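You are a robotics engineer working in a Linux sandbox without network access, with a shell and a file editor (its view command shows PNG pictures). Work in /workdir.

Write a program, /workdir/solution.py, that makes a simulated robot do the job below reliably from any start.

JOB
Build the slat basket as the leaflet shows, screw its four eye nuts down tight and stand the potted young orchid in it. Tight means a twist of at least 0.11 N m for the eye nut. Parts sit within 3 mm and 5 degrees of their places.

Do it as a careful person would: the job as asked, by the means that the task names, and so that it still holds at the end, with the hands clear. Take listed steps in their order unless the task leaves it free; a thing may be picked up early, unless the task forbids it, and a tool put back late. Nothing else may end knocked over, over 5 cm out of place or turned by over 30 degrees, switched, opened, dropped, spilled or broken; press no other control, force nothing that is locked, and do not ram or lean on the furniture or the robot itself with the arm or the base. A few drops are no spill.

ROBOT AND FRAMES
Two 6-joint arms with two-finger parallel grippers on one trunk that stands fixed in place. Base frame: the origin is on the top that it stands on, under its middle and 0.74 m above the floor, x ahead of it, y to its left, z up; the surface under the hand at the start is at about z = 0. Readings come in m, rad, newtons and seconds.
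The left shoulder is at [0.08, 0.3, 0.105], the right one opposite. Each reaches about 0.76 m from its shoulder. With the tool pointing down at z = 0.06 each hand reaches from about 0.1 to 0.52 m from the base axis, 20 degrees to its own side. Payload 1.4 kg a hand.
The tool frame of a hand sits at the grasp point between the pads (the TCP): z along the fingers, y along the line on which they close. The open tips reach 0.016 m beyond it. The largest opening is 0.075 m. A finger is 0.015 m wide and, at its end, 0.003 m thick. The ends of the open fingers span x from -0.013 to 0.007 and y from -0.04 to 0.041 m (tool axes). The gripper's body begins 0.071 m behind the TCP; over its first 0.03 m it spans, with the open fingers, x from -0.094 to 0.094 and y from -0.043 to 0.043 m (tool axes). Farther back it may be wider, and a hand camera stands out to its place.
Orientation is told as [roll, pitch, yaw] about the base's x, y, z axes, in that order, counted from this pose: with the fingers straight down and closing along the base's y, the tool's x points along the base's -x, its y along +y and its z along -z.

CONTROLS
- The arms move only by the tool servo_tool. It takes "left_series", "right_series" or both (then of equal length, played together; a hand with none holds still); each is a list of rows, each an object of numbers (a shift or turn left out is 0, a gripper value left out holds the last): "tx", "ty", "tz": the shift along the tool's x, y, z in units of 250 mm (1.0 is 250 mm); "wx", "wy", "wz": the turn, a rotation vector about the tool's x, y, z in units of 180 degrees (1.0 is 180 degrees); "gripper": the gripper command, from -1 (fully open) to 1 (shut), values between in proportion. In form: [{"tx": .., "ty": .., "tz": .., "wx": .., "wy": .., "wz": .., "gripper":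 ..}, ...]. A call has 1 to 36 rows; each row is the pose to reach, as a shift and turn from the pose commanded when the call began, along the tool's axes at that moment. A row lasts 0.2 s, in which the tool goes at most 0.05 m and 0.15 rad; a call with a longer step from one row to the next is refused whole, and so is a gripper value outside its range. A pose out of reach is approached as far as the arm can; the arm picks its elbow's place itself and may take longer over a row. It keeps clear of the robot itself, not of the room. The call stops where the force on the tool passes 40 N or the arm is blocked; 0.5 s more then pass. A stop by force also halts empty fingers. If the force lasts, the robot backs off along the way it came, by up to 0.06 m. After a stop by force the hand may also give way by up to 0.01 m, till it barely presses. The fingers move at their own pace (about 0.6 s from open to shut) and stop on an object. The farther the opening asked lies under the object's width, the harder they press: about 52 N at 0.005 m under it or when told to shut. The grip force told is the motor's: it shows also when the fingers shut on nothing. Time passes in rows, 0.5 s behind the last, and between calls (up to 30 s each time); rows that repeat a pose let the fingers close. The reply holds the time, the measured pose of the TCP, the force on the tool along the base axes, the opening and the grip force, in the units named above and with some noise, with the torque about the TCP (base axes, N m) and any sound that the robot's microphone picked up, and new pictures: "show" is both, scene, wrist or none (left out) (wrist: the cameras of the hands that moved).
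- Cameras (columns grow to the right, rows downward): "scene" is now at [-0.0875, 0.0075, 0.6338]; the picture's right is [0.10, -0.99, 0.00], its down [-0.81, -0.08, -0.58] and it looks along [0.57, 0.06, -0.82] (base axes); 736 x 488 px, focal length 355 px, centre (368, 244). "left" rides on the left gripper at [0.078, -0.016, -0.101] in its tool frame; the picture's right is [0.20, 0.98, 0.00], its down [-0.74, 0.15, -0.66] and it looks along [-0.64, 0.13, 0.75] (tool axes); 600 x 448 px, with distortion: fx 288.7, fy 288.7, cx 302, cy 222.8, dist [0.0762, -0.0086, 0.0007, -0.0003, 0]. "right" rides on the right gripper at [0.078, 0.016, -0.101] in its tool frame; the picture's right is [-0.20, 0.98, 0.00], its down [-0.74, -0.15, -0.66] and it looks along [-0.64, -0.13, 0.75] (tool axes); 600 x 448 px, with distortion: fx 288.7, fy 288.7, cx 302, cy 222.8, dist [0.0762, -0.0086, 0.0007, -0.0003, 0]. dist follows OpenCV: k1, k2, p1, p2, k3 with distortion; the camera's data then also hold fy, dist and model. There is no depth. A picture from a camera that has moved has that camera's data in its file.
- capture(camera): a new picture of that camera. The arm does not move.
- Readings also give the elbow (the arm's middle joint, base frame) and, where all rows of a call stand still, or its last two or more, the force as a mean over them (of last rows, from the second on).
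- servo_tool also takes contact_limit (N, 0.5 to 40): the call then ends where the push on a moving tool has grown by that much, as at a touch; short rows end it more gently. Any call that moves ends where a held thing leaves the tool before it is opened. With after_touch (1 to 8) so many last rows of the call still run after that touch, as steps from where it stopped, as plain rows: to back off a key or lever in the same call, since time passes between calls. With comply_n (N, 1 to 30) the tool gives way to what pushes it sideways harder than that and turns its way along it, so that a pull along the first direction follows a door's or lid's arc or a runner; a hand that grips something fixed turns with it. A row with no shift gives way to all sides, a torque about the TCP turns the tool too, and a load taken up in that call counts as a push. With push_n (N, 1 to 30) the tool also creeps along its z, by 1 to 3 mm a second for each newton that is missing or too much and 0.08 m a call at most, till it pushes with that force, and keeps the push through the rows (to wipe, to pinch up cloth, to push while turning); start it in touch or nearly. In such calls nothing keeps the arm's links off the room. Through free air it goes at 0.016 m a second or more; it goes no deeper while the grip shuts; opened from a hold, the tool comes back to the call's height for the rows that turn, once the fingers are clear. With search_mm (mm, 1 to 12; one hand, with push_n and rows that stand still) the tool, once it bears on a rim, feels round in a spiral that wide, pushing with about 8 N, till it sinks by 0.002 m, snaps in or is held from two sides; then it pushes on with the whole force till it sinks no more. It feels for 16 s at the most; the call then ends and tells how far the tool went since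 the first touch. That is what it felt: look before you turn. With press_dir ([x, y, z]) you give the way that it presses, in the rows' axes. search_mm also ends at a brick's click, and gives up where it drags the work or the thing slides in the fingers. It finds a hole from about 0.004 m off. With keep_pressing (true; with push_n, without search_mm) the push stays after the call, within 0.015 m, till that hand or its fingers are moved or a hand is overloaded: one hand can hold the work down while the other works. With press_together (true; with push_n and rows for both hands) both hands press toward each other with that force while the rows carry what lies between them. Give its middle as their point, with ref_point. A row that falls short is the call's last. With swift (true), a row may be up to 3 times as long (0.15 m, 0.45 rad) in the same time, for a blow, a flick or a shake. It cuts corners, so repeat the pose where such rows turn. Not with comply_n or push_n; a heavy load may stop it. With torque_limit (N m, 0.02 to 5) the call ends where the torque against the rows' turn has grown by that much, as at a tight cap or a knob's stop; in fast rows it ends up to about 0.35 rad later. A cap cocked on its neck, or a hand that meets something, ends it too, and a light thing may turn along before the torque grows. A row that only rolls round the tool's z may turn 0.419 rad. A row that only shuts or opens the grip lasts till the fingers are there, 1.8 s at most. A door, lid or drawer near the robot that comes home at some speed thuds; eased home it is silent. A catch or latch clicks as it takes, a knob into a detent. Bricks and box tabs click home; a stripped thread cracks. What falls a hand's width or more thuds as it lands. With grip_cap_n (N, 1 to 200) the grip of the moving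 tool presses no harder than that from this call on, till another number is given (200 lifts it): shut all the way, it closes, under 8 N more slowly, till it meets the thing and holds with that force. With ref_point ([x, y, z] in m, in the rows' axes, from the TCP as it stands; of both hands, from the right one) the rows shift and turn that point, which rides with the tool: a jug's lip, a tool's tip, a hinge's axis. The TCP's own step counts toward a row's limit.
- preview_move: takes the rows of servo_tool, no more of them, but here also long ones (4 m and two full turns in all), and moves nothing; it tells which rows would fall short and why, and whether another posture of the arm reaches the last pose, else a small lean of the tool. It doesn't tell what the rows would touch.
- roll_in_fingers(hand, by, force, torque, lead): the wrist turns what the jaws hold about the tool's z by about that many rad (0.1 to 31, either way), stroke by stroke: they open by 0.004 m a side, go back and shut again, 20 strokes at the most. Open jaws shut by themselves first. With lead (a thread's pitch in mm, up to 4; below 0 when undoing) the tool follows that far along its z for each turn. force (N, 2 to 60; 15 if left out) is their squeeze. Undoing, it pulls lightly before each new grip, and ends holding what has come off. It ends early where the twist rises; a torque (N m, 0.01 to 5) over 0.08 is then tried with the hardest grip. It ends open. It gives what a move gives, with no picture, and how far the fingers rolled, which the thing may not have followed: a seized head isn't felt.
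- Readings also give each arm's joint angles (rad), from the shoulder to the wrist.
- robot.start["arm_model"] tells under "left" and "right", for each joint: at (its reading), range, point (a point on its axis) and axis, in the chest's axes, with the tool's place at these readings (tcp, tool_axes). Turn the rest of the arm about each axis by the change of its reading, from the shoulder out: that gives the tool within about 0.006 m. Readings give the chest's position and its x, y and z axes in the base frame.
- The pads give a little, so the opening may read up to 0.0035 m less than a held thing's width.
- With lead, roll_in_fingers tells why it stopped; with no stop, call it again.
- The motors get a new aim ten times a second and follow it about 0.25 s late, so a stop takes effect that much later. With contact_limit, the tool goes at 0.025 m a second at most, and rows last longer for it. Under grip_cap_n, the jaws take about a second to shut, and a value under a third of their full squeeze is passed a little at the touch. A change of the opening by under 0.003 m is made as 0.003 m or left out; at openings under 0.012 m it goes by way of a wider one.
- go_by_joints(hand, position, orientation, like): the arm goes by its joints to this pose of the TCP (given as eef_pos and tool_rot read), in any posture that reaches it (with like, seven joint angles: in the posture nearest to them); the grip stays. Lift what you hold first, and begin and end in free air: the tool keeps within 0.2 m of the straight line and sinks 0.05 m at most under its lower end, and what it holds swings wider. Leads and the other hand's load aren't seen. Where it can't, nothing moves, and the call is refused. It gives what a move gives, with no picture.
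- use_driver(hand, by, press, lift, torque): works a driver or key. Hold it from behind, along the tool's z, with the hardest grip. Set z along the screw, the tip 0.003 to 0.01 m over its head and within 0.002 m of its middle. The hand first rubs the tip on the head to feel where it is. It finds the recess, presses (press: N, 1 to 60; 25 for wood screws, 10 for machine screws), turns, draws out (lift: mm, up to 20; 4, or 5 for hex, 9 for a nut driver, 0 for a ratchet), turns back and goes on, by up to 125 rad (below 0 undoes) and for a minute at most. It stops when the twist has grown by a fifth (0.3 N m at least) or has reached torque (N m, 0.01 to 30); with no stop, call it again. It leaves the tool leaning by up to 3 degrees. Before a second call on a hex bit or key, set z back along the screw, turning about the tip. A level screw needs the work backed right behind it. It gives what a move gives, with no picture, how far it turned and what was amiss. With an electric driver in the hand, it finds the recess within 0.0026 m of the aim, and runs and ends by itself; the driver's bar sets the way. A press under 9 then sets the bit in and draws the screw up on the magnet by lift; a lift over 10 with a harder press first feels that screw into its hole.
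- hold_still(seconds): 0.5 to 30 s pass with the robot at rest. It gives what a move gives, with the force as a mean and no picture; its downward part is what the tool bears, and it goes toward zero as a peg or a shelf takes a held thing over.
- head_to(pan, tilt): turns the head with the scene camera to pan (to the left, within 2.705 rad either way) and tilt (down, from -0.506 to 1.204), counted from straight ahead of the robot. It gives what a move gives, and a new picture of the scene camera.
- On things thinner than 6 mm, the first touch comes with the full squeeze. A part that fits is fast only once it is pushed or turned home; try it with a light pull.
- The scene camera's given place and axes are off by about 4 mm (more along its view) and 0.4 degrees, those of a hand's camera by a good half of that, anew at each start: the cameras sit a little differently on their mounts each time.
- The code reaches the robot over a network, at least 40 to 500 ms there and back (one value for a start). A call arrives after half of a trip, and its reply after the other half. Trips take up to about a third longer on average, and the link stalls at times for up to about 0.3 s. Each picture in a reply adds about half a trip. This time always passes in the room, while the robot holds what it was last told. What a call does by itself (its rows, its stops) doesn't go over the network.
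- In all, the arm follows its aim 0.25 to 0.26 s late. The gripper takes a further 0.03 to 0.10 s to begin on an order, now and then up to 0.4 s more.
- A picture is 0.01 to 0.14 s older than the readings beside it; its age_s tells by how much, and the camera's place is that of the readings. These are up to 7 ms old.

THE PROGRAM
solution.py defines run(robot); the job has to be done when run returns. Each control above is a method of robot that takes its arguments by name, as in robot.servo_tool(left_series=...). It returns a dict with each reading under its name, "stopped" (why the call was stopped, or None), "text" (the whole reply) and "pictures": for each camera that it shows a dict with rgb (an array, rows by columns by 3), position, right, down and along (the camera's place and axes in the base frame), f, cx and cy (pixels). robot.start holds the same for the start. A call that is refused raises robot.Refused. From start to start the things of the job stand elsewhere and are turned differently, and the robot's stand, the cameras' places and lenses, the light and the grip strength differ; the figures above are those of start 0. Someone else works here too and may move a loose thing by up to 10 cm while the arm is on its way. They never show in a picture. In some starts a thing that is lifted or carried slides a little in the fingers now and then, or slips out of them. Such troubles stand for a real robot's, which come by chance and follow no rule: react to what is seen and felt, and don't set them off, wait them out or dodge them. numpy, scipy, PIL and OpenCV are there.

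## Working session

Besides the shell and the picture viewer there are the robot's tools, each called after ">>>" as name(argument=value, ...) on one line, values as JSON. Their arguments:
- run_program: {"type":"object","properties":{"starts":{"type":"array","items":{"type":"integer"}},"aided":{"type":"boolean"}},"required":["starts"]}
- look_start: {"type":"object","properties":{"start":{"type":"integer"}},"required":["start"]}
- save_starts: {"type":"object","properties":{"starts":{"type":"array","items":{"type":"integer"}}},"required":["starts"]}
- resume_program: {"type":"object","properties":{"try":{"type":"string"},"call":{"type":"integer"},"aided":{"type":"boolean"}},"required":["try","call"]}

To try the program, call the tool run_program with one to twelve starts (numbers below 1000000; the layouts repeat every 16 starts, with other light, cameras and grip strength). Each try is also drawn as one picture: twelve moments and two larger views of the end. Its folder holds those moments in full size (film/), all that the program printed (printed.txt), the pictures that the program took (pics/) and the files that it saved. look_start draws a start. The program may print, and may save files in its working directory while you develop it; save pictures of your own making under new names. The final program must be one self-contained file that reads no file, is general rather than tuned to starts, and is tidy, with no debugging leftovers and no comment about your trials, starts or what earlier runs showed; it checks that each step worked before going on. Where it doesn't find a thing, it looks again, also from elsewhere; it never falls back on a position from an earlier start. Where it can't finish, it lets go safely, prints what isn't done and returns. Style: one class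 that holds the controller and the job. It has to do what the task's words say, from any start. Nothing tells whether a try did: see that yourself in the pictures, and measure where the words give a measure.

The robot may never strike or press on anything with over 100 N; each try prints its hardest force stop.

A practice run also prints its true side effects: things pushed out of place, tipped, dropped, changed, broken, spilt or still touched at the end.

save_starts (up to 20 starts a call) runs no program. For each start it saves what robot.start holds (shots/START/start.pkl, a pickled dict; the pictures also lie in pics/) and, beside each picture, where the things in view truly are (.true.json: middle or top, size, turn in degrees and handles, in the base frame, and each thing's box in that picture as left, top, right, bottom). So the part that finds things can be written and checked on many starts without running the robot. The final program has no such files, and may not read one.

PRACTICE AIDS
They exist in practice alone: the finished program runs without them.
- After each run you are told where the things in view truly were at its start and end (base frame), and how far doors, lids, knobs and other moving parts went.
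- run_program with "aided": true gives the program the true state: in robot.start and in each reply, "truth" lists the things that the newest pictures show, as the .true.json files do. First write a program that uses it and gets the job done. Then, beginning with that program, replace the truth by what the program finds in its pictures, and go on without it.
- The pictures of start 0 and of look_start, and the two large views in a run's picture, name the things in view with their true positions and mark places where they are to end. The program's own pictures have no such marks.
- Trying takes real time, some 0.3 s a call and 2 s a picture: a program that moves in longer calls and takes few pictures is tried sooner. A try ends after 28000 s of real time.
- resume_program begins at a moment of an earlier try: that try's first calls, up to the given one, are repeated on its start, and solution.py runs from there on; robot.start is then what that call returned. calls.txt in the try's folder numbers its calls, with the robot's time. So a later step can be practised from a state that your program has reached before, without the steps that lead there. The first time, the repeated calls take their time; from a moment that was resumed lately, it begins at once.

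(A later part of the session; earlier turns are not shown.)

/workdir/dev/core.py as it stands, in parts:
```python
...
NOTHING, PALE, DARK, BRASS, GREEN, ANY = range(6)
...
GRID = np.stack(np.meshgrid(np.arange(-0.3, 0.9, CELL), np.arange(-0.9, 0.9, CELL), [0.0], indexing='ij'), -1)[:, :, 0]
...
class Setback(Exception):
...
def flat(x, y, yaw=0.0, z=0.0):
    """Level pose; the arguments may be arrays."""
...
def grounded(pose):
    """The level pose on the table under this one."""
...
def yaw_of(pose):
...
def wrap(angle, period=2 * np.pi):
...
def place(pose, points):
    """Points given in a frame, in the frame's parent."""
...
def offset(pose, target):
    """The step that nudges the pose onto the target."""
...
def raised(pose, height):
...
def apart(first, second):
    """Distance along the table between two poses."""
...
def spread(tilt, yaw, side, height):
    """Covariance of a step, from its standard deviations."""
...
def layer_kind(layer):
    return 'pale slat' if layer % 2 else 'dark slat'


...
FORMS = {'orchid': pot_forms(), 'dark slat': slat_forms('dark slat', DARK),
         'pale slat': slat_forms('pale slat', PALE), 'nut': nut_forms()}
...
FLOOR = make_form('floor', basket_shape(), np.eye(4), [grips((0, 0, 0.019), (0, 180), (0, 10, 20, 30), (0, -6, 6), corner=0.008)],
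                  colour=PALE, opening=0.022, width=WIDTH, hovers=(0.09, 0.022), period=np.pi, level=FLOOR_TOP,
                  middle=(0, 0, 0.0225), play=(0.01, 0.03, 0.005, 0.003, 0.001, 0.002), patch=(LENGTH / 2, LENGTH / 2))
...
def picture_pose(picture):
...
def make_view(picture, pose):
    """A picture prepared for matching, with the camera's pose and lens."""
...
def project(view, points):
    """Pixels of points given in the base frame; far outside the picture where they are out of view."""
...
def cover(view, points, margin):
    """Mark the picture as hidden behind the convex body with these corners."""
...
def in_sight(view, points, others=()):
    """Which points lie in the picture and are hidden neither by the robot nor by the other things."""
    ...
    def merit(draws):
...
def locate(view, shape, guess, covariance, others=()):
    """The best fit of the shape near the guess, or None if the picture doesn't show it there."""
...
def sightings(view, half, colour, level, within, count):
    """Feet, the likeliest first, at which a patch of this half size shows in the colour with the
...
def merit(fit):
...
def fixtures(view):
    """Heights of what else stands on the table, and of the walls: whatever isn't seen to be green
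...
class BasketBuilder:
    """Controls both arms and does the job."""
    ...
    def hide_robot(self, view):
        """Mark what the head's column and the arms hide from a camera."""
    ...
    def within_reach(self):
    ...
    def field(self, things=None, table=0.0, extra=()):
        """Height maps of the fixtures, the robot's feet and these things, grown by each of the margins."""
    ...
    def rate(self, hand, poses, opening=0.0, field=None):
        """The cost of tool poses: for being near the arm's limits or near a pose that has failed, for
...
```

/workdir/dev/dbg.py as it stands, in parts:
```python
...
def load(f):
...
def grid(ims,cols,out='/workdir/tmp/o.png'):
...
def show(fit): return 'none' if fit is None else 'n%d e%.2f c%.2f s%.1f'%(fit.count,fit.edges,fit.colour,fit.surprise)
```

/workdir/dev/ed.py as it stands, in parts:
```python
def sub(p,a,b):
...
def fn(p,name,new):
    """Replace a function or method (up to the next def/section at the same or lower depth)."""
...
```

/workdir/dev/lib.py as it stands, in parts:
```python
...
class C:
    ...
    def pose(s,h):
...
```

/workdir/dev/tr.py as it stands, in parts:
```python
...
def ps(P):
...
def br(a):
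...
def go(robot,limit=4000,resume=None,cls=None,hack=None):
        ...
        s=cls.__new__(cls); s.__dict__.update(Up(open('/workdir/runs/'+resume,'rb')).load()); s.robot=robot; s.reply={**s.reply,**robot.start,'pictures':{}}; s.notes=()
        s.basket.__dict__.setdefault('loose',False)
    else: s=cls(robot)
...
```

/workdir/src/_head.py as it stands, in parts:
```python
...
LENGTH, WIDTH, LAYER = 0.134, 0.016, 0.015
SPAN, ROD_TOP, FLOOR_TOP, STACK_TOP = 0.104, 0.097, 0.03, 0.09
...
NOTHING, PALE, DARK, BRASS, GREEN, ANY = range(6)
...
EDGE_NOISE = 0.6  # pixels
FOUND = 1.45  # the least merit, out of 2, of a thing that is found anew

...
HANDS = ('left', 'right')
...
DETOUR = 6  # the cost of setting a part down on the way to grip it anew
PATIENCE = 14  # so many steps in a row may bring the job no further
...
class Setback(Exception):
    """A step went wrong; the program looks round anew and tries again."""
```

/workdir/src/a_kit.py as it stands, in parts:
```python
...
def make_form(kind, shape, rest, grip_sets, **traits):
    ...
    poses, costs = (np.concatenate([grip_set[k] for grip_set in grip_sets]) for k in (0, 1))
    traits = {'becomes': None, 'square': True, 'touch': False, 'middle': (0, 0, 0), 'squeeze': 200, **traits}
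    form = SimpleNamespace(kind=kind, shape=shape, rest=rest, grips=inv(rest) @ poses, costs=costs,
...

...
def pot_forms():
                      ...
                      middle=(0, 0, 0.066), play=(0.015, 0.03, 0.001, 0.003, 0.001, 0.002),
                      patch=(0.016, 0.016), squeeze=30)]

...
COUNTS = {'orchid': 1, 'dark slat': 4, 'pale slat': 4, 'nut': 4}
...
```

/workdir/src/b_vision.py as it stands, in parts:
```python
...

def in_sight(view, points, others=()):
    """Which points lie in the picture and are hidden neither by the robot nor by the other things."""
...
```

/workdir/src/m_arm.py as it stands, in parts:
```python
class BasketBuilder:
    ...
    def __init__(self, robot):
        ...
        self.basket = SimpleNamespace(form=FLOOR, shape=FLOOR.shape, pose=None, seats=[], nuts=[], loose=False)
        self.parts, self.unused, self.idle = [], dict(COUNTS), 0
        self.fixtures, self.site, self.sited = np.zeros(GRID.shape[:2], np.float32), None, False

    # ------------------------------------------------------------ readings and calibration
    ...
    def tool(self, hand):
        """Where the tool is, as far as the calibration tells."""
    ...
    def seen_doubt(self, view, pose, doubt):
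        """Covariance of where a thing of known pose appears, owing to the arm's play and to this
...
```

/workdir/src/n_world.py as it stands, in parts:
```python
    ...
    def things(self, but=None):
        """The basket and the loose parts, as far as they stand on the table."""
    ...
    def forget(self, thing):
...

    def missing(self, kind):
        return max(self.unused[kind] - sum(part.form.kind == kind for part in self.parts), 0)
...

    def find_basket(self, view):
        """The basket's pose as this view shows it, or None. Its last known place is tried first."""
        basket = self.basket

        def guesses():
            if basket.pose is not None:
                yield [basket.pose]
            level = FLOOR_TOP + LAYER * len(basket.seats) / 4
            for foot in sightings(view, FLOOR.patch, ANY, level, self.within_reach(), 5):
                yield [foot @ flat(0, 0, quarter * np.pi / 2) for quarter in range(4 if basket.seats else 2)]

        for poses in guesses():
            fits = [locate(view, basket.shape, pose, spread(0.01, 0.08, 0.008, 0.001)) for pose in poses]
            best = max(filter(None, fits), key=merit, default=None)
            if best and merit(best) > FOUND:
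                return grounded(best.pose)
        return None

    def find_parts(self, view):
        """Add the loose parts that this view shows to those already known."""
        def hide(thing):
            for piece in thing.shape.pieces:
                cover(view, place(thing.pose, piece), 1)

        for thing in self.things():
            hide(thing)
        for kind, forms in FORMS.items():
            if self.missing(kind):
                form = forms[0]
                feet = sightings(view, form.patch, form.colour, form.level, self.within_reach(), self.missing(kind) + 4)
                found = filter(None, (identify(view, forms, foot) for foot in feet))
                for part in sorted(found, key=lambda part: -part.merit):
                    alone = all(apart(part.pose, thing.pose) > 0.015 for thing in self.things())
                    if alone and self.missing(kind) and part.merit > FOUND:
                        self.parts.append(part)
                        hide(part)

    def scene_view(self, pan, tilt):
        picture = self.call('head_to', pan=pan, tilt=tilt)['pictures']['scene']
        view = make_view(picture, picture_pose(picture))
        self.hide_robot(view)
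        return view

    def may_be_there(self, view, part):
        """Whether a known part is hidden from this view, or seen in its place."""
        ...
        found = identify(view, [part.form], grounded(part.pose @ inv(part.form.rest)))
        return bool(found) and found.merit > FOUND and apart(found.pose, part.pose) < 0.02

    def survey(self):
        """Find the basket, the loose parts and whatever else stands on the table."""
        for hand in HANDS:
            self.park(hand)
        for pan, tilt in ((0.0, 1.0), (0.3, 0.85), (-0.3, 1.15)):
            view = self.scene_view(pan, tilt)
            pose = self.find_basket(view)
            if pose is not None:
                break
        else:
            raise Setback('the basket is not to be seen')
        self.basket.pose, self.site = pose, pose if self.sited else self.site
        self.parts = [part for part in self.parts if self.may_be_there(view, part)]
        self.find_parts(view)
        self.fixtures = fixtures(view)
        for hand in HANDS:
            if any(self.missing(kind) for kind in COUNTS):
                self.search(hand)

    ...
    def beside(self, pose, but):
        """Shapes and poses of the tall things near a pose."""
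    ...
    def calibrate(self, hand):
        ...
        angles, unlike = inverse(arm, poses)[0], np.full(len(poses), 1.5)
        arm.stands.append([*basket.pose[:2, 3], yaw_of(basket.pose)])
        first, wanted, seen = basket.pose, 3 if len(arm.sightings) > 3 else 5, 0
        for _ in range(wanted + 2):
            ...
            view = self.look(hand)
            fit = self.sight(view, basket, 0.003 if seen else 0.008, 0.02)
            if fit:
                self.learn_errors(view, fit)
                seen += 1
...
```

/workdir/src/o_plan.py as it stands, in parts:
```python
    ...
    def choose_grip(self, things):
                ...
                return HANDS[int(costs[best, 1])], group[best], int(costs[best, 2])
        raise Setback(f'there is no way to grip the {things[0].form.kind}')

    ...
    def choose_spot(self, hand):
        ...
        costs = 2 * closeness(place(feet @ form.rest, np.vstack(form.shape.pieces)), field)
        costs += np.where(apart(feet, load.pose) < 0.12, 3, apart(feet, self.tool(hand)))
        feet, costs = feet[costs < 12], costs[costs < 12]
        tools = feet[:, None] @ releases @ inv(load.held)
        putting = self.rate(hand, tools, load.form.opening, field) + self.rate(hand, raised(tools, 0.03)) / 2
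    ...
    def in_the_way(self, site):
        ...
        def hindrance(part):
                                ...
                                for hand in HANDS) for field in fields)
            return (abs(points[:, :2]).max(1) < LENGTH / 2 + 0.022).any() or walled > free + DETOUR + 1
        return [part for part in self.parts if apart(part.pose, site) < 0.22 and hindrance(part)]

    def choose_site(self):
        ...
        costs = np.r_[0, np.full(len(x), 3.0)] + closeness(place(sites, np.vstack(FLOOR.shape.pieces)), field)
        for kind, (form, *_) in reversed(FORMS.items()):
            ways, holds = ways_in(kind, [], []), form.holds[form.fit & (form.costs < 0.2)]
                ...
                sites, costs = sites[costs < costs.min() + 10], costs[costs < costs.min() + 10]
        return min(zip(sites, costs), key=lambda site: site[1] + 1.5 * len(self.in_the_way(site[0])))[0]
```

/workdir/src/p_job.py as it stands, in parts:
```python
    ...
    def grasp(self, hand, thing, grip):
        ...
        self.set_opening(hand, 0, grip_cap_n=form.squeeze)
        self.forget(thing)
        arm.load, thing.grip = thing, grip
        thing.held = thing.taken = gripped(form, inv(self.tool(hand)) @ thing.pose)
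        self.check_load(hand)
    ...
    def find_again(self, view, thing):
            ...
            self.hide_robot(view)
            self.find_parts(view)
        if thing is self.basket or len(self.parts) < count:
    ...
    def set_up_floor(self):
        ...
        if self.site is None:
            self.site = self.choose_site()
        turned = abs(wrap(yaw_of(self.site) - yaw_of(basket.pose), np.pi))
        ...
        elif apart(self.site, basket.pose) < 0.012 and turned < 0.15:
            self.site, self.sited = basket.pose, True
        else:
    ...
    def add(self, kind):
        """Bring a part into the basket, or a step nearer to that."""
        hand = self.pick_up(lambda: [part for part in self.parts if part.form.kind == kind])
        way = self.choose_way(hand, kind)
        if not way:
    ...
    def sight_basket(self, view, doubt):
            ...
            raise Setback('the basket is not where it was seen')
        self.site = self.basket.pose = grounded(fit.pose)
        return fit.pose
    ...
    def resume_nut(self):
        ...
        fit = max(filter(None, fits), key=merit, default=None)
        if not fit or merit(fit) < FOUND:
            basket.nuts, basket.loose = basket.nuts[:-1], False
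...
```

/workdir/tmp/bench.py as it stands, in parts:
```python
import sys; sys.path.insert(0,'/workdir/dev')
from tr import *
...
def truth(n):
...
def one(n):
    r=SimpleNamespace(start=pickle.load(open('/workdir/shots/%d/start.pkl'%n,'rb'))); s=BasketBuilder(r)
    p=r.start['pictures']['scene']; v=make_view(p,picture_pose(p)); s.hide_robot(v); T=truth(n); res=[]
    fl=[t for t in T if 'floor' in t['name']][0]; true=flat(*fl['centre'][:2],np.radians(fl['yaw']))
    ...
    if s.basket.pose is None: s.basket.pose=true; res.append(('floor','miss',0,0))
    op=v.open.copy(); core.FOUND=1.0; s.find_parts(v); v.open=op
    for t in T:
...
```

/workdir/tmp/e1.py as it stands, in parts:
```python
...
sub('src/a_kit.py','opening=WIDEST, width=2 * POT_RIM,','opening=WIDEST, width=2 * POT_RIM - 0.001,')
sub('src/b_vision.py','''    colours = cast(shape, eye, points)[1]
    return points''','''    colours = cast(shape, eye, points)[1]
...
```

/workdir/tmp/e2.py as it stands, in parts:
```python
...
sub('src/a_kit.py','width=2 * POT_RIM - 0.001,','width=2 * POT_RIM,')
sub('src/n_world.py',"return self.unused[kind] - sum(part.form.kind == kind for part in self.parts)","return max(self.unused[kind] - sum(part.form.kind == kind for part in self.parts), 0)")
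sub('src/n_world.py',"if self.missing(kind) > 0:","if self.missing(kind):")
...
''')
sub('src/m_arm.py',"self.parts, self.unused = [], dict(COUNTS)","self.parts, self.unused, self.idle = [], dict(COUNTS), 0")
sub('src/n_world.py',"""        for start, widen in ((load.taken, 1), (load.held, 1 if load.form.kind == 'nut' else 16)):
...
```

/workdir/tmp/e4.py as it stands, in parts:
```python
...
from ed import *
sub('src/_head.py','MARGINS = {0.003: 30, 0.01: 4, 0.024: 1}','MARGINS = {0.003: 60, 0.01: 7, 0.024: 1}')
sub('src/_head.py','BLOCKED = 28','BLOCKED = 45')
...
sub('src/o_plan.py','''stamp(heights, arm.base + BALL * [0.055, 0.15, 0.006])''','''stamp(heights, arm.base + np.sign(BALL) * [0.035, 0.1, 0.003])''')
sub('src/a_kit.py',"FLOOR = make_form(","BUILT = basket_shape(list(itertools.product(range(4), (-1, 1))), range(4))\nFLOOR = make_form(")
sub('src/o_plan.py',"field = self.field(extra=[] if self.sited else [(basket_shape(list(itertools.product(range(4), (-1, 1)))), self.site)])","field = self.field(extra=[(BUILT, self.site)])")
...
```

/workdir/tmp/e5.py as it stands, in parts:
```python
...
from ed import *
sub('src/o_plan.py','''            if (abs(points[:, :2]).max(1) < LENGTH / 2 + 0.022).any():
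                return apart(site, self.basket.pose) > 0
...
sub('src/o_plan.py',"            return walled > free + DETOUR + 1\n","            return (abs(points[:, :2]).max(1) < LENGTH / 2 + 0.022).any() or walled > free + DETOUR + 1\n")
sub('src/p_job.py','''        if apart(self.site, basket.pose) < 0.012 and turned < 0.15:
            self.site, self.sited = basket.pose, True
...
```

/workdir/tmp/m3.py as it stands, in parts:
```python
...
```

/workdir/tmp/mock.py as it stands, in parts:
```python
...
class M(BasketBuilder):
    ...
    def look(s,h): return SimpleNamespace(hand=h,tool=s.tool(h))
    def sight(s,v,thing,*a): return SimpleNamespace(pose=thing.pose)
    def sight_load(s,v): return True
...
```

View /workdir/tmp/o.png

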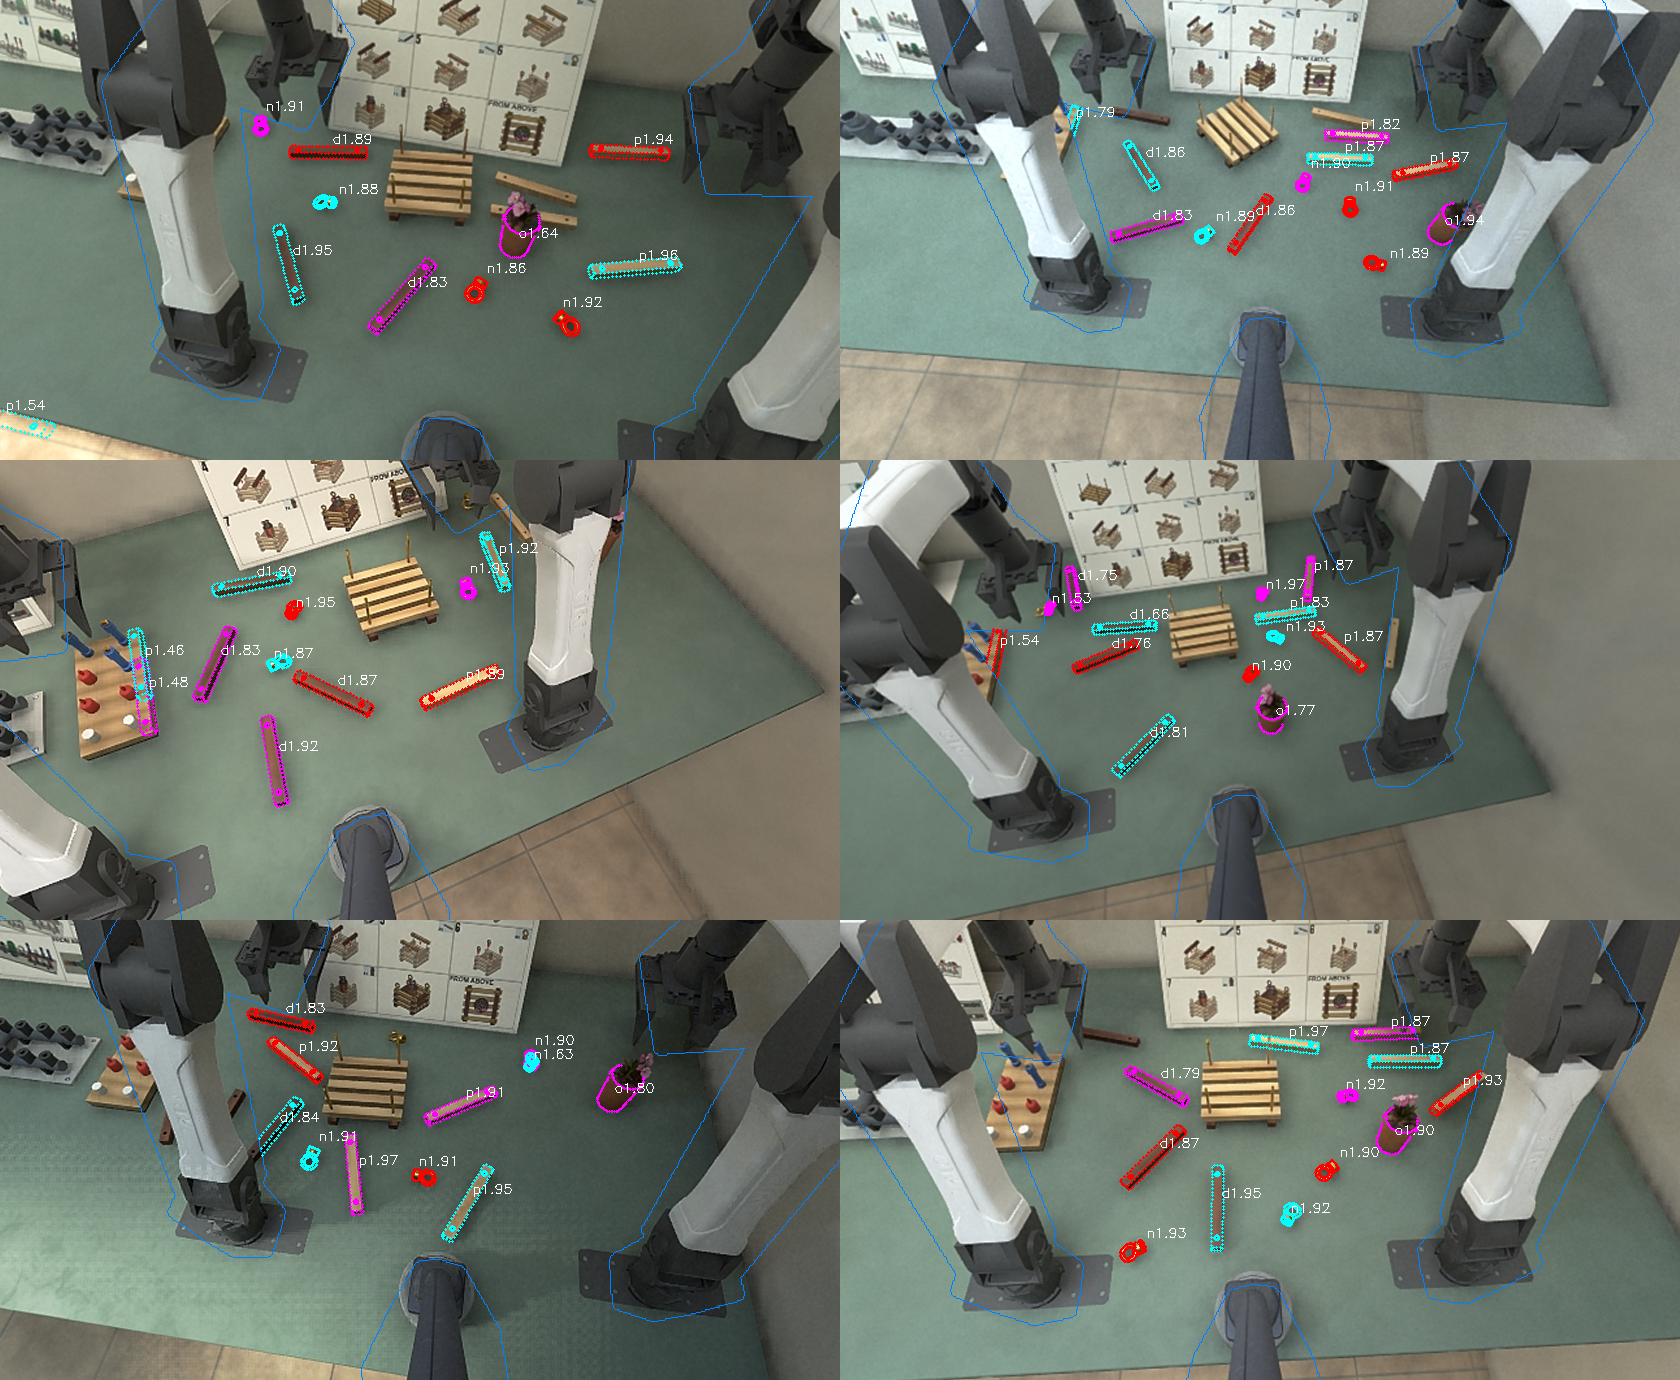

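```bash
cd /workdir; cat > tmp/b3.py <<'E'
import sys; sys.path.insert(0,'/workdir/tmp')
from bench import *
from tr import ps
ims=[]
for n,kind,xy in ((15,'dark slat',(0.525,0.267)),(31,'dark slat',(0.525,0.267)),(19,'pale slat',(0.493,-0.147)),(57,'dark slat',(0.463,0.366)),(1,'pale slat',(0.464,-0.088))):
    r=SimpleNamespace(start=pickle.load(open('/workdir/shots/%d/start.pkl'%n,'rb'))); s=BasketBuilder(r)
    p=r.start['pictures']['scene']; v=make_view(p,picture_pose(p)); s.hide_robot(v); T=truth(n)
    fl=[t for t in T if 'floor' in t['name']][0]; s.basket.pose=flat(*fl['centre'][:2],np.radians(fl['yaw']))
    for piece in FLOOR.shape.pieces: cover(v,place(s.basket.pose,piece),1)
    form=FORMS[kind][0]; t=min(T,key=lambda t:norm(np.subtract(t['centre'][:2],xy))); true=flat(*t['centre'][:2],np.radians(t['yaw']))
    feet=sightings(v,form.patch,form.colour,form.level,s.within_reach(),12); print(n,ps(true),[(k,ps(f)) for k,f in enumerate(feet) if apart(f,true)<0.05],len(feet))
    fit=locate(v,form.shape,true@form.rest,spread(0.01,0.06,0.006,0.001)); print('   ',show(fit))
    u=project(v,true[:3,3]).astype(int); c=lambda im:cv2.resize(im[max(u[1]-25,0):u[1]+25,u[0]-50:u[0]+50],None,fx=4,fy=4,interpolation=cv2.INTER_CUBIC)
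    ims+=[c(v.rgb[:,:,::-1].astype(np.uint8)),c((255*np.moveaxis(v.colours[[PALE,GREEN,DARK]],0,2)).astype(np.uint8))]
grid(ims,4)
E
cd dev; python3 ../tmp/b3.py
```

```text
15 (525.0,267.0,0.0 y74 t0) [(2, '(532.0,264.0,0.0 y75 t0)')] 8
    n90 e0.83 c0.75 s1.7
31 (525.0,267.0,0.0 y74 t0) [(2, '(532.0,260.0,0.0 y75 t0)')] 9
    none
19 (493.0,-147.0,0.0 y-103 t0) [(3, '(496.0,-140.0,0.0 y75 t0)')] 12
    n88 e0.85 c0.93 s1.3
57 (463.0,366.0,0.0 y82 t0) [(1, '(468.0,368.0,0.0 y85 t0)')] 6
    none
1 (464.0,-88.0,0.0 y-39 t0) [(3, '(476.0,-88.0,0.0 y140 t0)')] 12
    n90 e0.93 c0.82 s2.0
```

View /workdir/tmp/o.png

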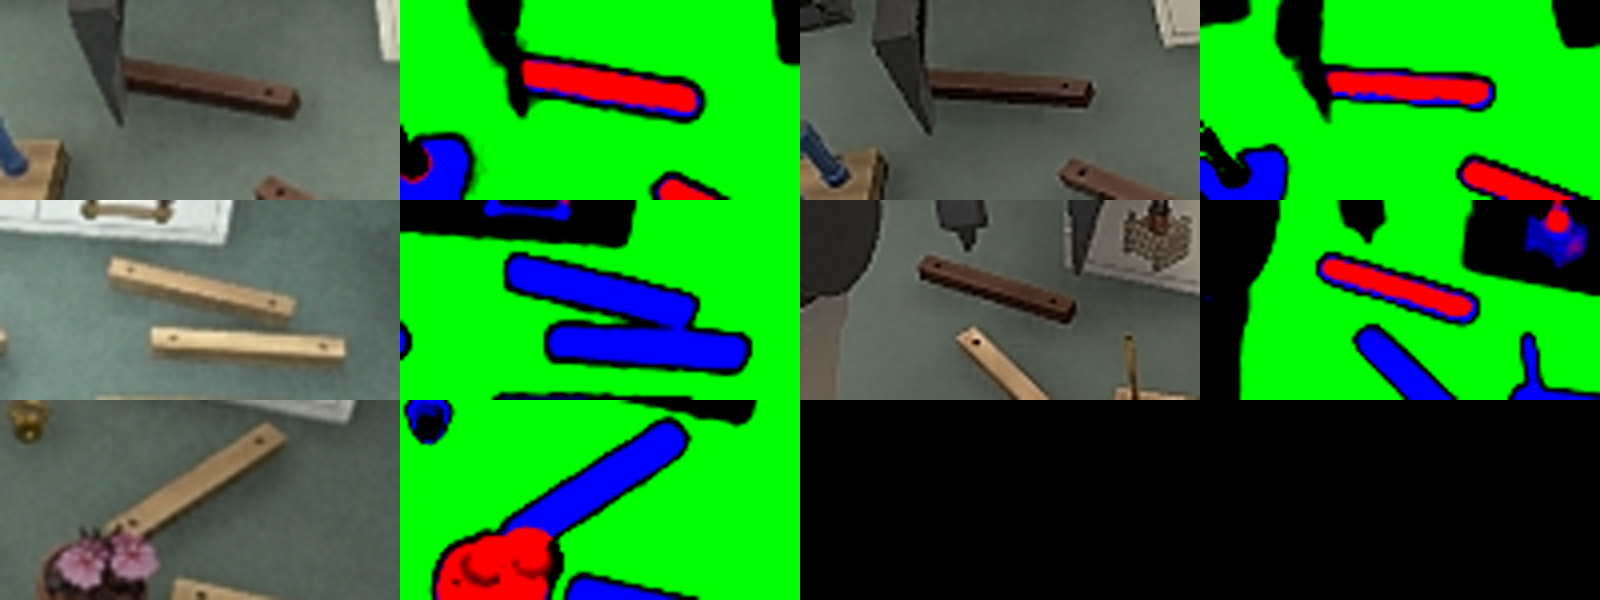

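```bash
cd /workdir; cat > tmp/e6.py <<'E'
import sys; sys.path.insert(0,'/workdir/dev')
from ed import *
sub('src/_head.py',"FOUND = 1.45  # the least merit, out of 2, of a thing that is found anew","SURE, LIKELY = 1.6, 1.3  # the least merit, out of 2, of a part that is found anew, and of what is expected")
sub('src/m_arm.py',"self.parts, self.unused, self.idle = [], dict(COUNTS), 0","self.parts, self.dismissed, self.unused, self.idle = [], [], dict(COUNTS), 0")
sub('src/n_world.py',"""    def missing(self, kind):""",'''    def dismiss(self, thing):
        """Forget a part, and be less ready to see one like it in that place."""
        self.forget(thing)
        self.dismissed.append(thing)

    def leniency(self):
        """By how much a merit may fall short, now that the job has not got on for some steps."""
        return 0.04 * min(self.idle, 6)

    def missing(self, kind):''')
fn('src/n_world.py','find_basket','''
    def find_basket(self, view):
        """Find the basket in this view, first at its last known place, and tell whether it is there."""
        basket = self.basket

        def guesses():
            if basket.pose is not None:
                yield [basket.pose]
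            level = FLOOR_TOP + LAYER * len(basket.seats) / 4
            for foot in sightings(view, FLOOR.patch, ANY, level, self.within_reach(), 5):
                yield [foot @ flat(0, 0, quarter * np.pi / 2) for quarter in range(4 if basket.seats else 2)]

        def worth(fit):
            return merit(fit) - (0.04 * norm(offset(basket.pose, fit.pose)[:3]) if basket.seats else 0)

        for poses in guesses():
            fits = [locate(view, basket.shape, pose, spread(0.01, 0.08, 0.008, 0.001)) for pose in poses]
            best = max(filter(None, fits), key=worth, default=None)
            if best and merit(best) > LIKELY - self.leniency():
                basket.pose = grounded(best.pose)
                return True
        return False
''')
fn('src/n_world.py','find_parts','''
    def find_parts(self, view):
        """Add the loose parts that this view shows to those already known, and hide them all in it."""
        def hide(thing):
            for piece in thing.shape.pieces:
                cover(view, place(thing.pose, piece), 1)

        def worth(part):
            return part.merit - 0.2 * sum(other.form.kind == part.form.kind and apart(other.pose, part.pose) < 0.04
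                                          for other in self.dismissed)

        for thing in self.things():
            hide(thing)
        for kind, forms in FORMS.items():
            if self.missing(kind):
                form = forms[0]
                feet = sightings(view, form.patch, form.colour, form.level, self.within_reach(), self.missing(kind) + 4)
                for part in sorted(filter(None, (identify(view, forms, foot) for foot in feet)), key=worth, reverse=True):
                    points = place(part.pose, np.vstack(part.shape.pieces))
                    shown = in_sight(view, 0.7 * points + 0.3 * points.mean(0)).mean() > 0.4
                    alone = all(apart(part.pose, thing.pose) > 0.015 for thing in self.things())
                    if shown and alone and self.missing(kind) and worth(part) > SURE - self.leniency():
                        self.parts.append(part)
                        hide(part)
''')
sub('src/n_world.py',"found.merit > FOUND and","found.merit > LIKELY and")
fn('src/n_world.py','survey','''
    def survey(self):
        """Find the basket, the loose parts and whatever else stands on the table."""
        for hand in HANDS:
            self.park(hand)
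        view = self.scene_view(0.0, 1.0)
        if not any(self.find_basket(self.scene_view(*head) if head else view) for head in (None, (0.3, 0.85), (-0.3, 1.15))):
            raise Setback('the basket is not to be seen')
        self.site = self.basket.pose if self.sited else self.site
        self.parts = [part for part in self.parts if self.may_be_there(view, part)]
        for hand in (None, *HANDS):
            if hand and any(self.missing(kind) for kind in COUNTS):
                self.search(hand)
            elif hand:
                break
            self.find_parts(view)
            self.fixtures = fixtures(view)
''')
fn('src/n_world.py','sight','''
    def sight(self, view, thing, side, yaw, turns=(0,)):
        """The fit of a thing in a hand's view, within these errors of its known pose (or of that pose
        turned by one of these angles); or None."""
        arm, others = self.arms[view.hand], self.beside(thing.pose, thing)
        if arm.load:
            others.append((arm.load.shape, view.tool @ arm.load.held))
        doubt = self.seen_doubt(view, thing.pose, arm.doubt) + spread(0.003, yaw, side, 0.001)
        fits = [locate(view, thing.shape, thing.pose @ flat(0, 0, angle), doubt, others) for angle in turns]
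        return max((fit for fit in fits if fit and merit(fit) > LIKELY), key=merit, default=None)
''')
sub('src/n_world.py',"        arm.stands.append([*basket.pose[:2, 3], yaw_of(basket.pose)])\n","")
sub('src/n_world.py',"""            fit = self.sight(view, basket, 0.003 if seen else 0.008, 0.02)
            if fit:
""","""            turns = (0,) if seen or basket.seats else (0, np.pi / 2)  # from afar, the way its boards run hardly shows
            fit = self.sight(view, basket, 0.003 if seen else 0.008, 0.02, turns)
            if fit and not seen:
                arm.stands.append([*first[:2, 3], yaw_of(fit.pose) + wrap(yaw_of(first) - yaw_of(fit.pose), np.pi / 2)])
            if fit:
""")
sub('src/o_plan.py',"""        raise Setback(f'there is no way to grip the {things[0].form.kind}')""","""        for thing in things:
            self.dismiss(thing)
        raise Setback(f'there is no way to grip the {things[0].form.kind}')""")
sub('src/o_plan.py',"""apart(feet, self.tool(hand)))
""","""apart(feet, self.tool(hand)))
        costs += 12 * (apart(feet, self.site) < 1.1 * form.berth)
""")
sub('src/o_plan.py',"tools = feet[:, None] @ releases @ inv(load.held)","tools = raised(feet[:, None] @ releases @ inv(load.held), 0.003)")
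sub('src/o_plan.py',"""that its walls would make hard to grip.\"\"\"""","""where the hands need room, or that its walls
        would make hard to grip.\"\"\"""")
sub('src/o_plan.py',"""            return (abs(points[:, :2]).max(1) < LENGTH / 2 + 0.022).any() or walled > free + DETOUR + 1
""","""            under = (abs(points[:, :2]).max(1) < LENGTH / 2 + 0.022).any()
            return under or apart(part.pose, site) < form.berth or walled > free + DETOUR + 1

""")
sub('src/o_plan.py',"""        for kind, (form, *_) in reversed(FORMS.items()):""","""        costs += sum(3 * (apart(sites, part.pose) < part.form.berth) + 1.5 * (apart(sites, part.pose) < 0.11) for part in self.parts)
        for kind, (form, *_) in reversed(FORMS.items()):""")
sub('src/o_plan.py',"""        return min(zip(sites, costs), key=lambda site: site[1] + 1.5 * len(self.in_the_way(site[0])))[0]""",
"""        return sites[min(np.argsort(costs)[:20], key=lambda best: costs[best] + len(self.in_the_way(sites[best])))]""")
sub('src/a_kit.py',"'squeeze': 200, **traits}","'squeeze': 200, 'berth': 0, **traits}")
sub('src/a_kit.py',"patch=(0.016, 0.016), squeeze=30)","patch=(0.016, 0.016), squeeze=30, berth=0.17)")
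sub('src/p_job.py',"""        self.forget(thing)
        if thing is not self.basket:
            self.hide_robot""","""        self.dismiss(thing)
        if thing is not self.basket:
            self.hide_robot""")
sub('src/p_job.py',"""        hand = self.pick_up(lambda: [part for part in self.parts if part.form.kind == kind])
""","""        def choices():
            hindrances = self.in_the_way(self.site) if 'slat' in kind and self.idle < PATIENCE / 3 else []
            return hindrances or [part for part in self.parts if part.form.kind == kind]

        hand = self.pick_up(choices)
""")
sub('src/p_job.py',"merit(fit) < FOUND","merit(fit) < (SURE + LIKELY) / 2")
E
python3 tmp/e6.py; grep -n FOUND src/*.py tmp/bench.py; sed -i 's/core.FOUND=1.0/core.SURE=1.0/' tmp/bench.py; sed -i 's/def sight(s,v,thing,\*a)/def sight(s,v,thing,*a)/' tmp/mock.py; grep -n "learn_errors" tmp/mock.py
```

```text
tmp/bench.py:22:    op=v.open.copy(); core.FOUND=1.0; s.find_parts(v); v.open=op
34:    def learn_errors(s,v,f): s.arms[v.hand].sightings.append(0)
```

```bash
cd /workdir; cat > tmp/e7.py <<'E'
import sys; sys.path.insert(0,'/workdir/dev')
from ed import *
fn('src/n_world.py','find_parts','''
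    def find_parts(self, view):
        """Add the loose parts that this view shows to those already known."""
        def worth(part):
            doubts = sum(other.form.kind == part.form.kind and apart(other.pose, part.pose) < 0.04 for other in self.dismissed)
            return part.merit - 0.2 * min(doubts, 2)

        hide(view, self.things())
        for kind, forms in FORMS.items():
            if self.missing(kind):
                form = forms[0]
                feet = sightings(view, form.patch, form.colour, form.level, self.within_reach(), self.missing(kind) + 4)
                for part in sorted(filter(None, (identify(view, forms, foot) for foot in feet)), key=worth, reverse=True):
                    points = place(part.pose, np.vstack(part.shape.pieces))
                    shown = in_sight(view, 0.7 * points + 0.3 * points.mean(0)).mean() > 0.4
                    alone = all(apart(part.pose, thing.pose) > 0.015 for thing in self.things())
                    if shown and alone and self.missing(kind) and worth(part) > SURE - self.leniency():
                        self.parts.append(part)
                        hide(view, [part])
''')
sub('src/b_vision.py',"def in_sight(view",'''def hide(view, things):
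    """Mark the picture as hidden behind these things."""
    for thing in things:
        for piece in thing.shape.pieces:
            cover(view, place(thing.pose, piece), 1)


def in_sight(view''')
fn('src/n_world.py','survey','''
    def survey(self):
        """Find the basket, the loose parts and whatever else stands on the table."""
        for hand in HANDS:
            self.park(hand)
        view = self.scene_view(0.0, 1.0)
        if not (self.find_basket(view) or any(self.find_basket(self.scene_view(*head)) for head in ((0.3, 0.85), (-0.3, 1.15)))):
            raise Setback('the basket is not to be seen')
        self.parts = [part for part in self.parts if self.may_be_there(view, part)]
        self.find_parts(view)
        self.fixtures = fixtures(view)
        for hand in HANDS:
            if any(self.missing(kind) for kind in COUNTS):
                self.search(hand)
                hide(view, self.parts)
                self.fixtures = fixtures(view)
''')
sub('src/m_arm.py',"self.fixtures, self.site, self.sited = np.zeros(GRID.shape[:2], np.float32), None, False\n",'''self.fixtures, self.chosen_site, self.sited = np.zeros(GRID.shape[:2], np.float32), None, False

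    @property
    def site(self):
        """Where the basket is built."""
        return self.basket.pose if self.sited else self.chosen_site
''')
sub('src/p_job.py',"            self.site = self.choose_site()","            self.chosen_site = self.choose_site()")
sub('src/p_job.py',"self.site, self.sited = basket.pose, True","self.sited = True")
sub('src/p_job.py',"self.site = self.basket.pose = grounded(fit.pose)","self.basket.pose = grounded(fit.pose)")
E
python3 tmp/e7.py; sed -i "s/        s.basket.__dict__.setdefault('loose',False)/        s.basket.__dict__.setdefault('loose',False); s.__dict__.setdefault('dismissed',[])/" dev/tr.py; cd dev; python3 build.py; rm ../tmp/surv13.pkl ../tmp/surv4.pkl 2>/dev/null; sed -i 's/    def search(s,h): s.logs.append(.search.)/    def search(s,h):\n        for t in truth(s.n):\n            k=next((k for k in COUNTS if k in t["name"]),None)\n            if k and "slat" in k and s.missing(k) and all(norm(p.pose[:2,3]-t["centre"][:2])>0.025 for p in s.parts): f=FORMS[k][0]; s.parts.append(SimpleNamespace(form=f,shape=f.shape,pose=flat(*t["centre"][:2],np.radians(t["yaw"]))@f.rest)); s.logs.append("found "+k)/' ../tmp/mock.py; rm -f ../tmp/surv*.pkl; (timeout 570 python3 ../tmp/mock.py 0 1 2 3 4 5 6 7 > ../tmp/m1.txt 2>&1 &) ; timeout 560 python3 ../tmp/mock.py 8 9 10 11 12 13 14 15 > ../tmp/m2.txt 2>&1; sleep 10; grep -v "basket is built" ../tmp/m1.txt ../tmp/m2.txt -h | uniq | sed -E 's/ v\([^)]*\)/v/g' | cut -c1-420
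```

```text
Setback: there is no way to grip the nut.
FAIL
0 cpu 31 sim 474 calls 225 pics 89 found pale slat found pale slat site(0.25,0.12,0;6.7s) L:d0.4v L:f0.5 L:d0.4 L:d0.8 R:p0.7 L:p2.2 L:d1.4 L:d9.0 R:p1.5 R:o0.5 CROWD6@9/11v L:p2.6 L:n~6.4v L:n0.7 L:n~12.3*v R:n~6.7v L:n1.1 R:n~13.0*v R:n~6.4v L:n1.1
1 cpu 23 sim 510 calls 247 pics 101 found pale slat site(0.22,0.09,105;3.4s) L:f0.7 L:d0.5 L:d0.5 R:p0.5 R:p1.2 L:d0.9 L:d1.5 R:p1.7 R:p4.2 R:n~7.5v R:n0.9 L:n~12.5v L:n0.6 L:n~13.7*v L:n~6.4v L:n0.7 L:o0.5 CROWD6@12/14v L:n~13.3*v L:n~6.5v L:n0.7 L:o0.5 CROWD6@18/20
Setback: there is no way to grip the pale slat.
FAIL
2 cpu 24 sim 223 calls 113 pics 48 found pale slat found pale slat site(0.23,-0.06,75;6.9s) R:d0.4v R:f0.5 R:d0.4 R:d0.6 R:p0.4 R:p2.2 L:d0.4 L:d1.4 L:p1.9
3 cpu 18 sim 517 calls 239 pics 97 site(0.20,-0.09,75;2.9s) L:n~6.3v L:n~6.6v L:f0.7 L:d0.7 L:d0.9 R:p0.4 R:p0.4 R:d1.1 R:d2.0 R:p1.5 R:p0.8 L:n1.3 R:n1.6 R:n~12.2*v R:n~6.4v R:n0.8 R:n~12.3*v R:n~6.4v R:n0.7 R:o1.3
4 cpu 27 sim 565 calls 265 pics 106 found dark slat site(0.23,-0.03,90;4.5s) L:p0.4v L:f0.4 L:d0.4 L:d0.6 L:p0.5 L:p0.4 L:d1.7 L:d0.7 R:p0.6 R:p2.8 R:n~12.4*v L:n~6.7v L:n0.7 L:n~12.7*v L:n~6.4v L:n1.0 L:n~13.1*v L:n~6.4v R:n1.2 L:n~20.8* CROWD8@17/19v L:n~6.4v R:n1.3 R:o0.5 CROWD6@21/23
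5 cpu 22 sim 555 calls 261 pics 106 found dark slat site(0.22,0.00,75;3.7s) L:p0.5v R:f0.7 L:d0.5 L:d1.5 L:p0.5 L:p0.9 L:d0.4 L:d1.1 L:p0.6 R:p7.0*v R:p0.4 L:n~6.7v L:n0.6 L:n~7.4v L:n0.9 R:n~12.5*v R:n~6.4v R:n0.7 R:n~12.3*v L:n~6.7v L:n1.4 R:o0.8 CROWD6@10/12
6 cpu 33 sim 634 calls 287 pics 113 found pale slat site(0.25,0.09,135;3.8s) R:d0.4v R:f0.5 R:d0.4 R:d0.6 R:p0.5 R:p6.4v L:p0.5 L:d0.7 L:d1.1 R:p2.5 R:p7.4* CROWD68@14/50v L:p0.7 L:n~7.4v L:n0.6 L:n~12.4*v L:n~6.4v L:n0.8 L:n~14.1* CROWD8@11/24v L:n~6.4v L:n1.1 R:o0.8 CROWD6@8/10v R:n~12.4*v R:n~6.4v R:n1.2 R:o0.5 CROWD6@25/27
7 cpu 28 sim 555 calls 258 pics 103 site(0.26,0.09,105;6.9s) R:d0.5v R:f0.4 R:d0.4 L:d0.4 R:p0.7 R:p1.2 L:d0.8 L:d9.0 R:p0.8 R:p1.7 R:n~7.5v R:n1.1 R:n~12.2*v R:n~6.4v L:n1.2 R:n~13.0*v R:n~6.5v L:n1.5 L:n~13.7*v L:n~6.4v L:n1.0 L:o0.4 CROWD6@21/23
8 cpu 31 sim 537 calls 249 pics 100 found pale slat site(0.26,0.00,90;6.7s) L:d0.5v L:f0.4 L:d0.4 L:d0.9 R:p0.5 R:p1.5 L:d2.2 L:d5.2 L:p2.0 R:p3.8 L:n~9.4v L:n0.7 R:n~12.1v R:n0.6 L:n~12.7*v L:n~6.5v L:n1.0 L:n~12.8*v L:n~6.4v R:n1.3 R:o0.4 CROWD6@17/19
9 cpu 23 sim 526 calls 249 pics 97 site(0.31,0.16,94;3.2s) R:n~14.0*v L:d0.6 L:d1.5 L:p0.5 L:p0.7 L:d2.4 L:d9.4 R:p1.1 LIMIT-1.00 LIMIT-1.00 R:p6.4*v L:p0.8 L:n~6.5v L:n0.6 R:n~6.8v L:n1.2 R:n~10.8v L:n1.1 L:n~13.3*v L:n~6.4v L:n1.0 R:o6.6v L:o0.8 CROWD6@13/15
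10 cpu 28 sim 521 calls 247 pics 100 site(0.23,-0.09,60;7.4s) R:f0.4 R:d0.6 L:d0.5 R:p0.7 R:p0.5 L:d0.9 L:d1.0 R:p1.1 R:p1.4 R:n~7.5v R:n0.6 R:n~12.2*v R:n~6.4v R:n1.0 R:n~12.9*v R:n~6.4v R:n0.8 R:n~20.7*v R:n~6.4v R:n0.9 R:o0.4 CROWD6@25/27
Setback: a part is not to be found.
FAIL
11 cpu 23 sim 484 calls 230 pics 91 missing nut site(0.25,-0.03,105;2.8s) L:p0.8v L:f0.4 L:d0.5 L:d1.5 L:p0.4 R:p0.6 L:d0.8 L:d9.3* CROWD68@5/35v R:d0.8 R:p1.1 R:p1.9 L:n~12.5*v L:n~6.4v L:n0.8 L:n~12.7*v L:n~6.4v L:n0.9 R:n~13.1*v R:n~6.4v R:n0.6
12 cpu 24 sim 555 calls 259 pics 103 site(0.22,0.06,120;2.9s) R:d0.7v R:n~6.6v R:f0.4 R:d0.4 L:d0.6 L:p0.4 L:p0.8 L:d1.5 L:d1.6 R:p0.8 R:p1.1 L:n0.9 L:n~12.2*v L:n~6.4v L:n0.8 R:n~12.6*v R:n~6.4v L:n1.2 R:n~13.6*v R:n~6.5v L:n1.3 R:o0.9 CROWD6@10/12
13 cpu 25 sim 568 calls 269 pics 109 site(0.23,0.09,105;4.7s) L:d0.4v R:d6.3* CROWD68@2/27v R:f0.4 R:d0.4 L:d0.5 L:p0.4 L:p0.5 L:d0.5 L:d0.6 R:p0.7 R:p0.6 L:n~7.8v L:n0.7 L:n~12.2*v L:n~6.4v L:n0.7 R:n~12.9*v R:n~6.4v L:n1.1 L:n~13.8*v L:n~6.4v L:n0.8 L:o1.5 CROWD6@20/22
14 cpu 35 sim 592 calls 271 pics 109 site(0.23,0.03,90;5.5s) L:d0.4v R:d0.6v R:f0.4 R:d0.5 L:d0.5 R:p0.7 R:p0.5 L:d0.8 L:d0.8 R:p1.0 R:p1.4 R:n~6.6v R:n0.7 R:n~12.3*v R:n~6.5v R:n1.0 L:n~13.6*v L:n~6.4v L:n0.7 R:n~14.0*v R:n~6.4v L:n1.0 L:o0.5 CROWD6@20/22
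15 cpu 32 sim 546 calls 258 pics 103 site(0.28,0.00,90;8.1s) R:d0.8v R:f0.4 R:d0.4 L:d0.4 R:p0.8 R:p0.9 L:d0.9 L:d0.8 R:p1.0 R:p1.8 R:n~6.4v R:n0.7 R:n~13.2*v R:n~6.4v R:n1.2 R:n~13.3*v L:n~6.9v L:n0.7 L:n~13.3*v L:n~6.4v L:n1.1 R:o0.9 CROWD6@13/15
```

```bash
cd /workdir/dev; (python3 ../tmp/m3.py 0 >/dev/null; python3 ../tmp/m3.py 11 >/dev/null ) & (python3 ../tmp/m3.py 2 >/dev/null); wait; cat > ../tmp/m5.py <<'E'
from m4 import *
ims=[]
for n in (0,2,11):
    s=ld(n); s.parts+=s.dismissed; ims.append(fmap(s)); print(n,br(s.basket),[br(p) for p in s.parts],[(t['name'],t['centre']) for t in truth(n) if 'nut' in t['name']] if n==11 else '')
    for p in s.dismissed:
        print([s.rate(h,p.pose@p.form.grips,p.form.opening,f).min().round(1) for h in HANDS for f in (None,s.field(s.things(but=p)))])
    if n!=11: ims.append(cv2.resize(np.asarray(s.pic['rgb'])[:400,:700,::-1],None,fx=1,fy=1))
ims.append(np.asarray(s.pic['rgb'])[:400,:700,::-1]); grid(ims,2)
E
cd ../tmp; python3 m5.py
```

```text
0 floor(245.0,120.0,0.0 y180 t0) ['orchid(440.8,-119.6,0.0 y-26 t0)', 'nut~(495.1,441.0,10.1 y-70 t77)'] 
[np.float64(0.1), np.float64(68.1), np.float64(inf), np.float64(inf)]
2 floor(230.0,-60.0,0.0 y75 t0) ['orchid(325.3,-548.2,0.0 y0 t0)', 'nut~(554.4,-400.5,10.1 y-110 t77)', 'nut~(356.1,-301.2,10.1 y-100 t77)', 'nut~(404.1,2.9,10.1 y60 t77)', 'nut~(320.9,61.1,10.1 y10 t77)', 'pale slat(521.0,-565.0,7.5 y150 t0)'] 
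[np.float64(inf), np.float64(inf), np.float64(0.1), np.float64(68.1)]
11 floor(245.0,-30.0,0.0 y105 t0) ['orchid(475.0,-119.6,0.0 y0 t0)'] [('eye nut', [0.341, 0.156, 0.006]), ('eye nut', [0.169, 0.125, 0.006]), ('eye nut', [0.267, -0.148, 0.006]), ('eye nut', [0.475, 0.107, 0.006])]
```

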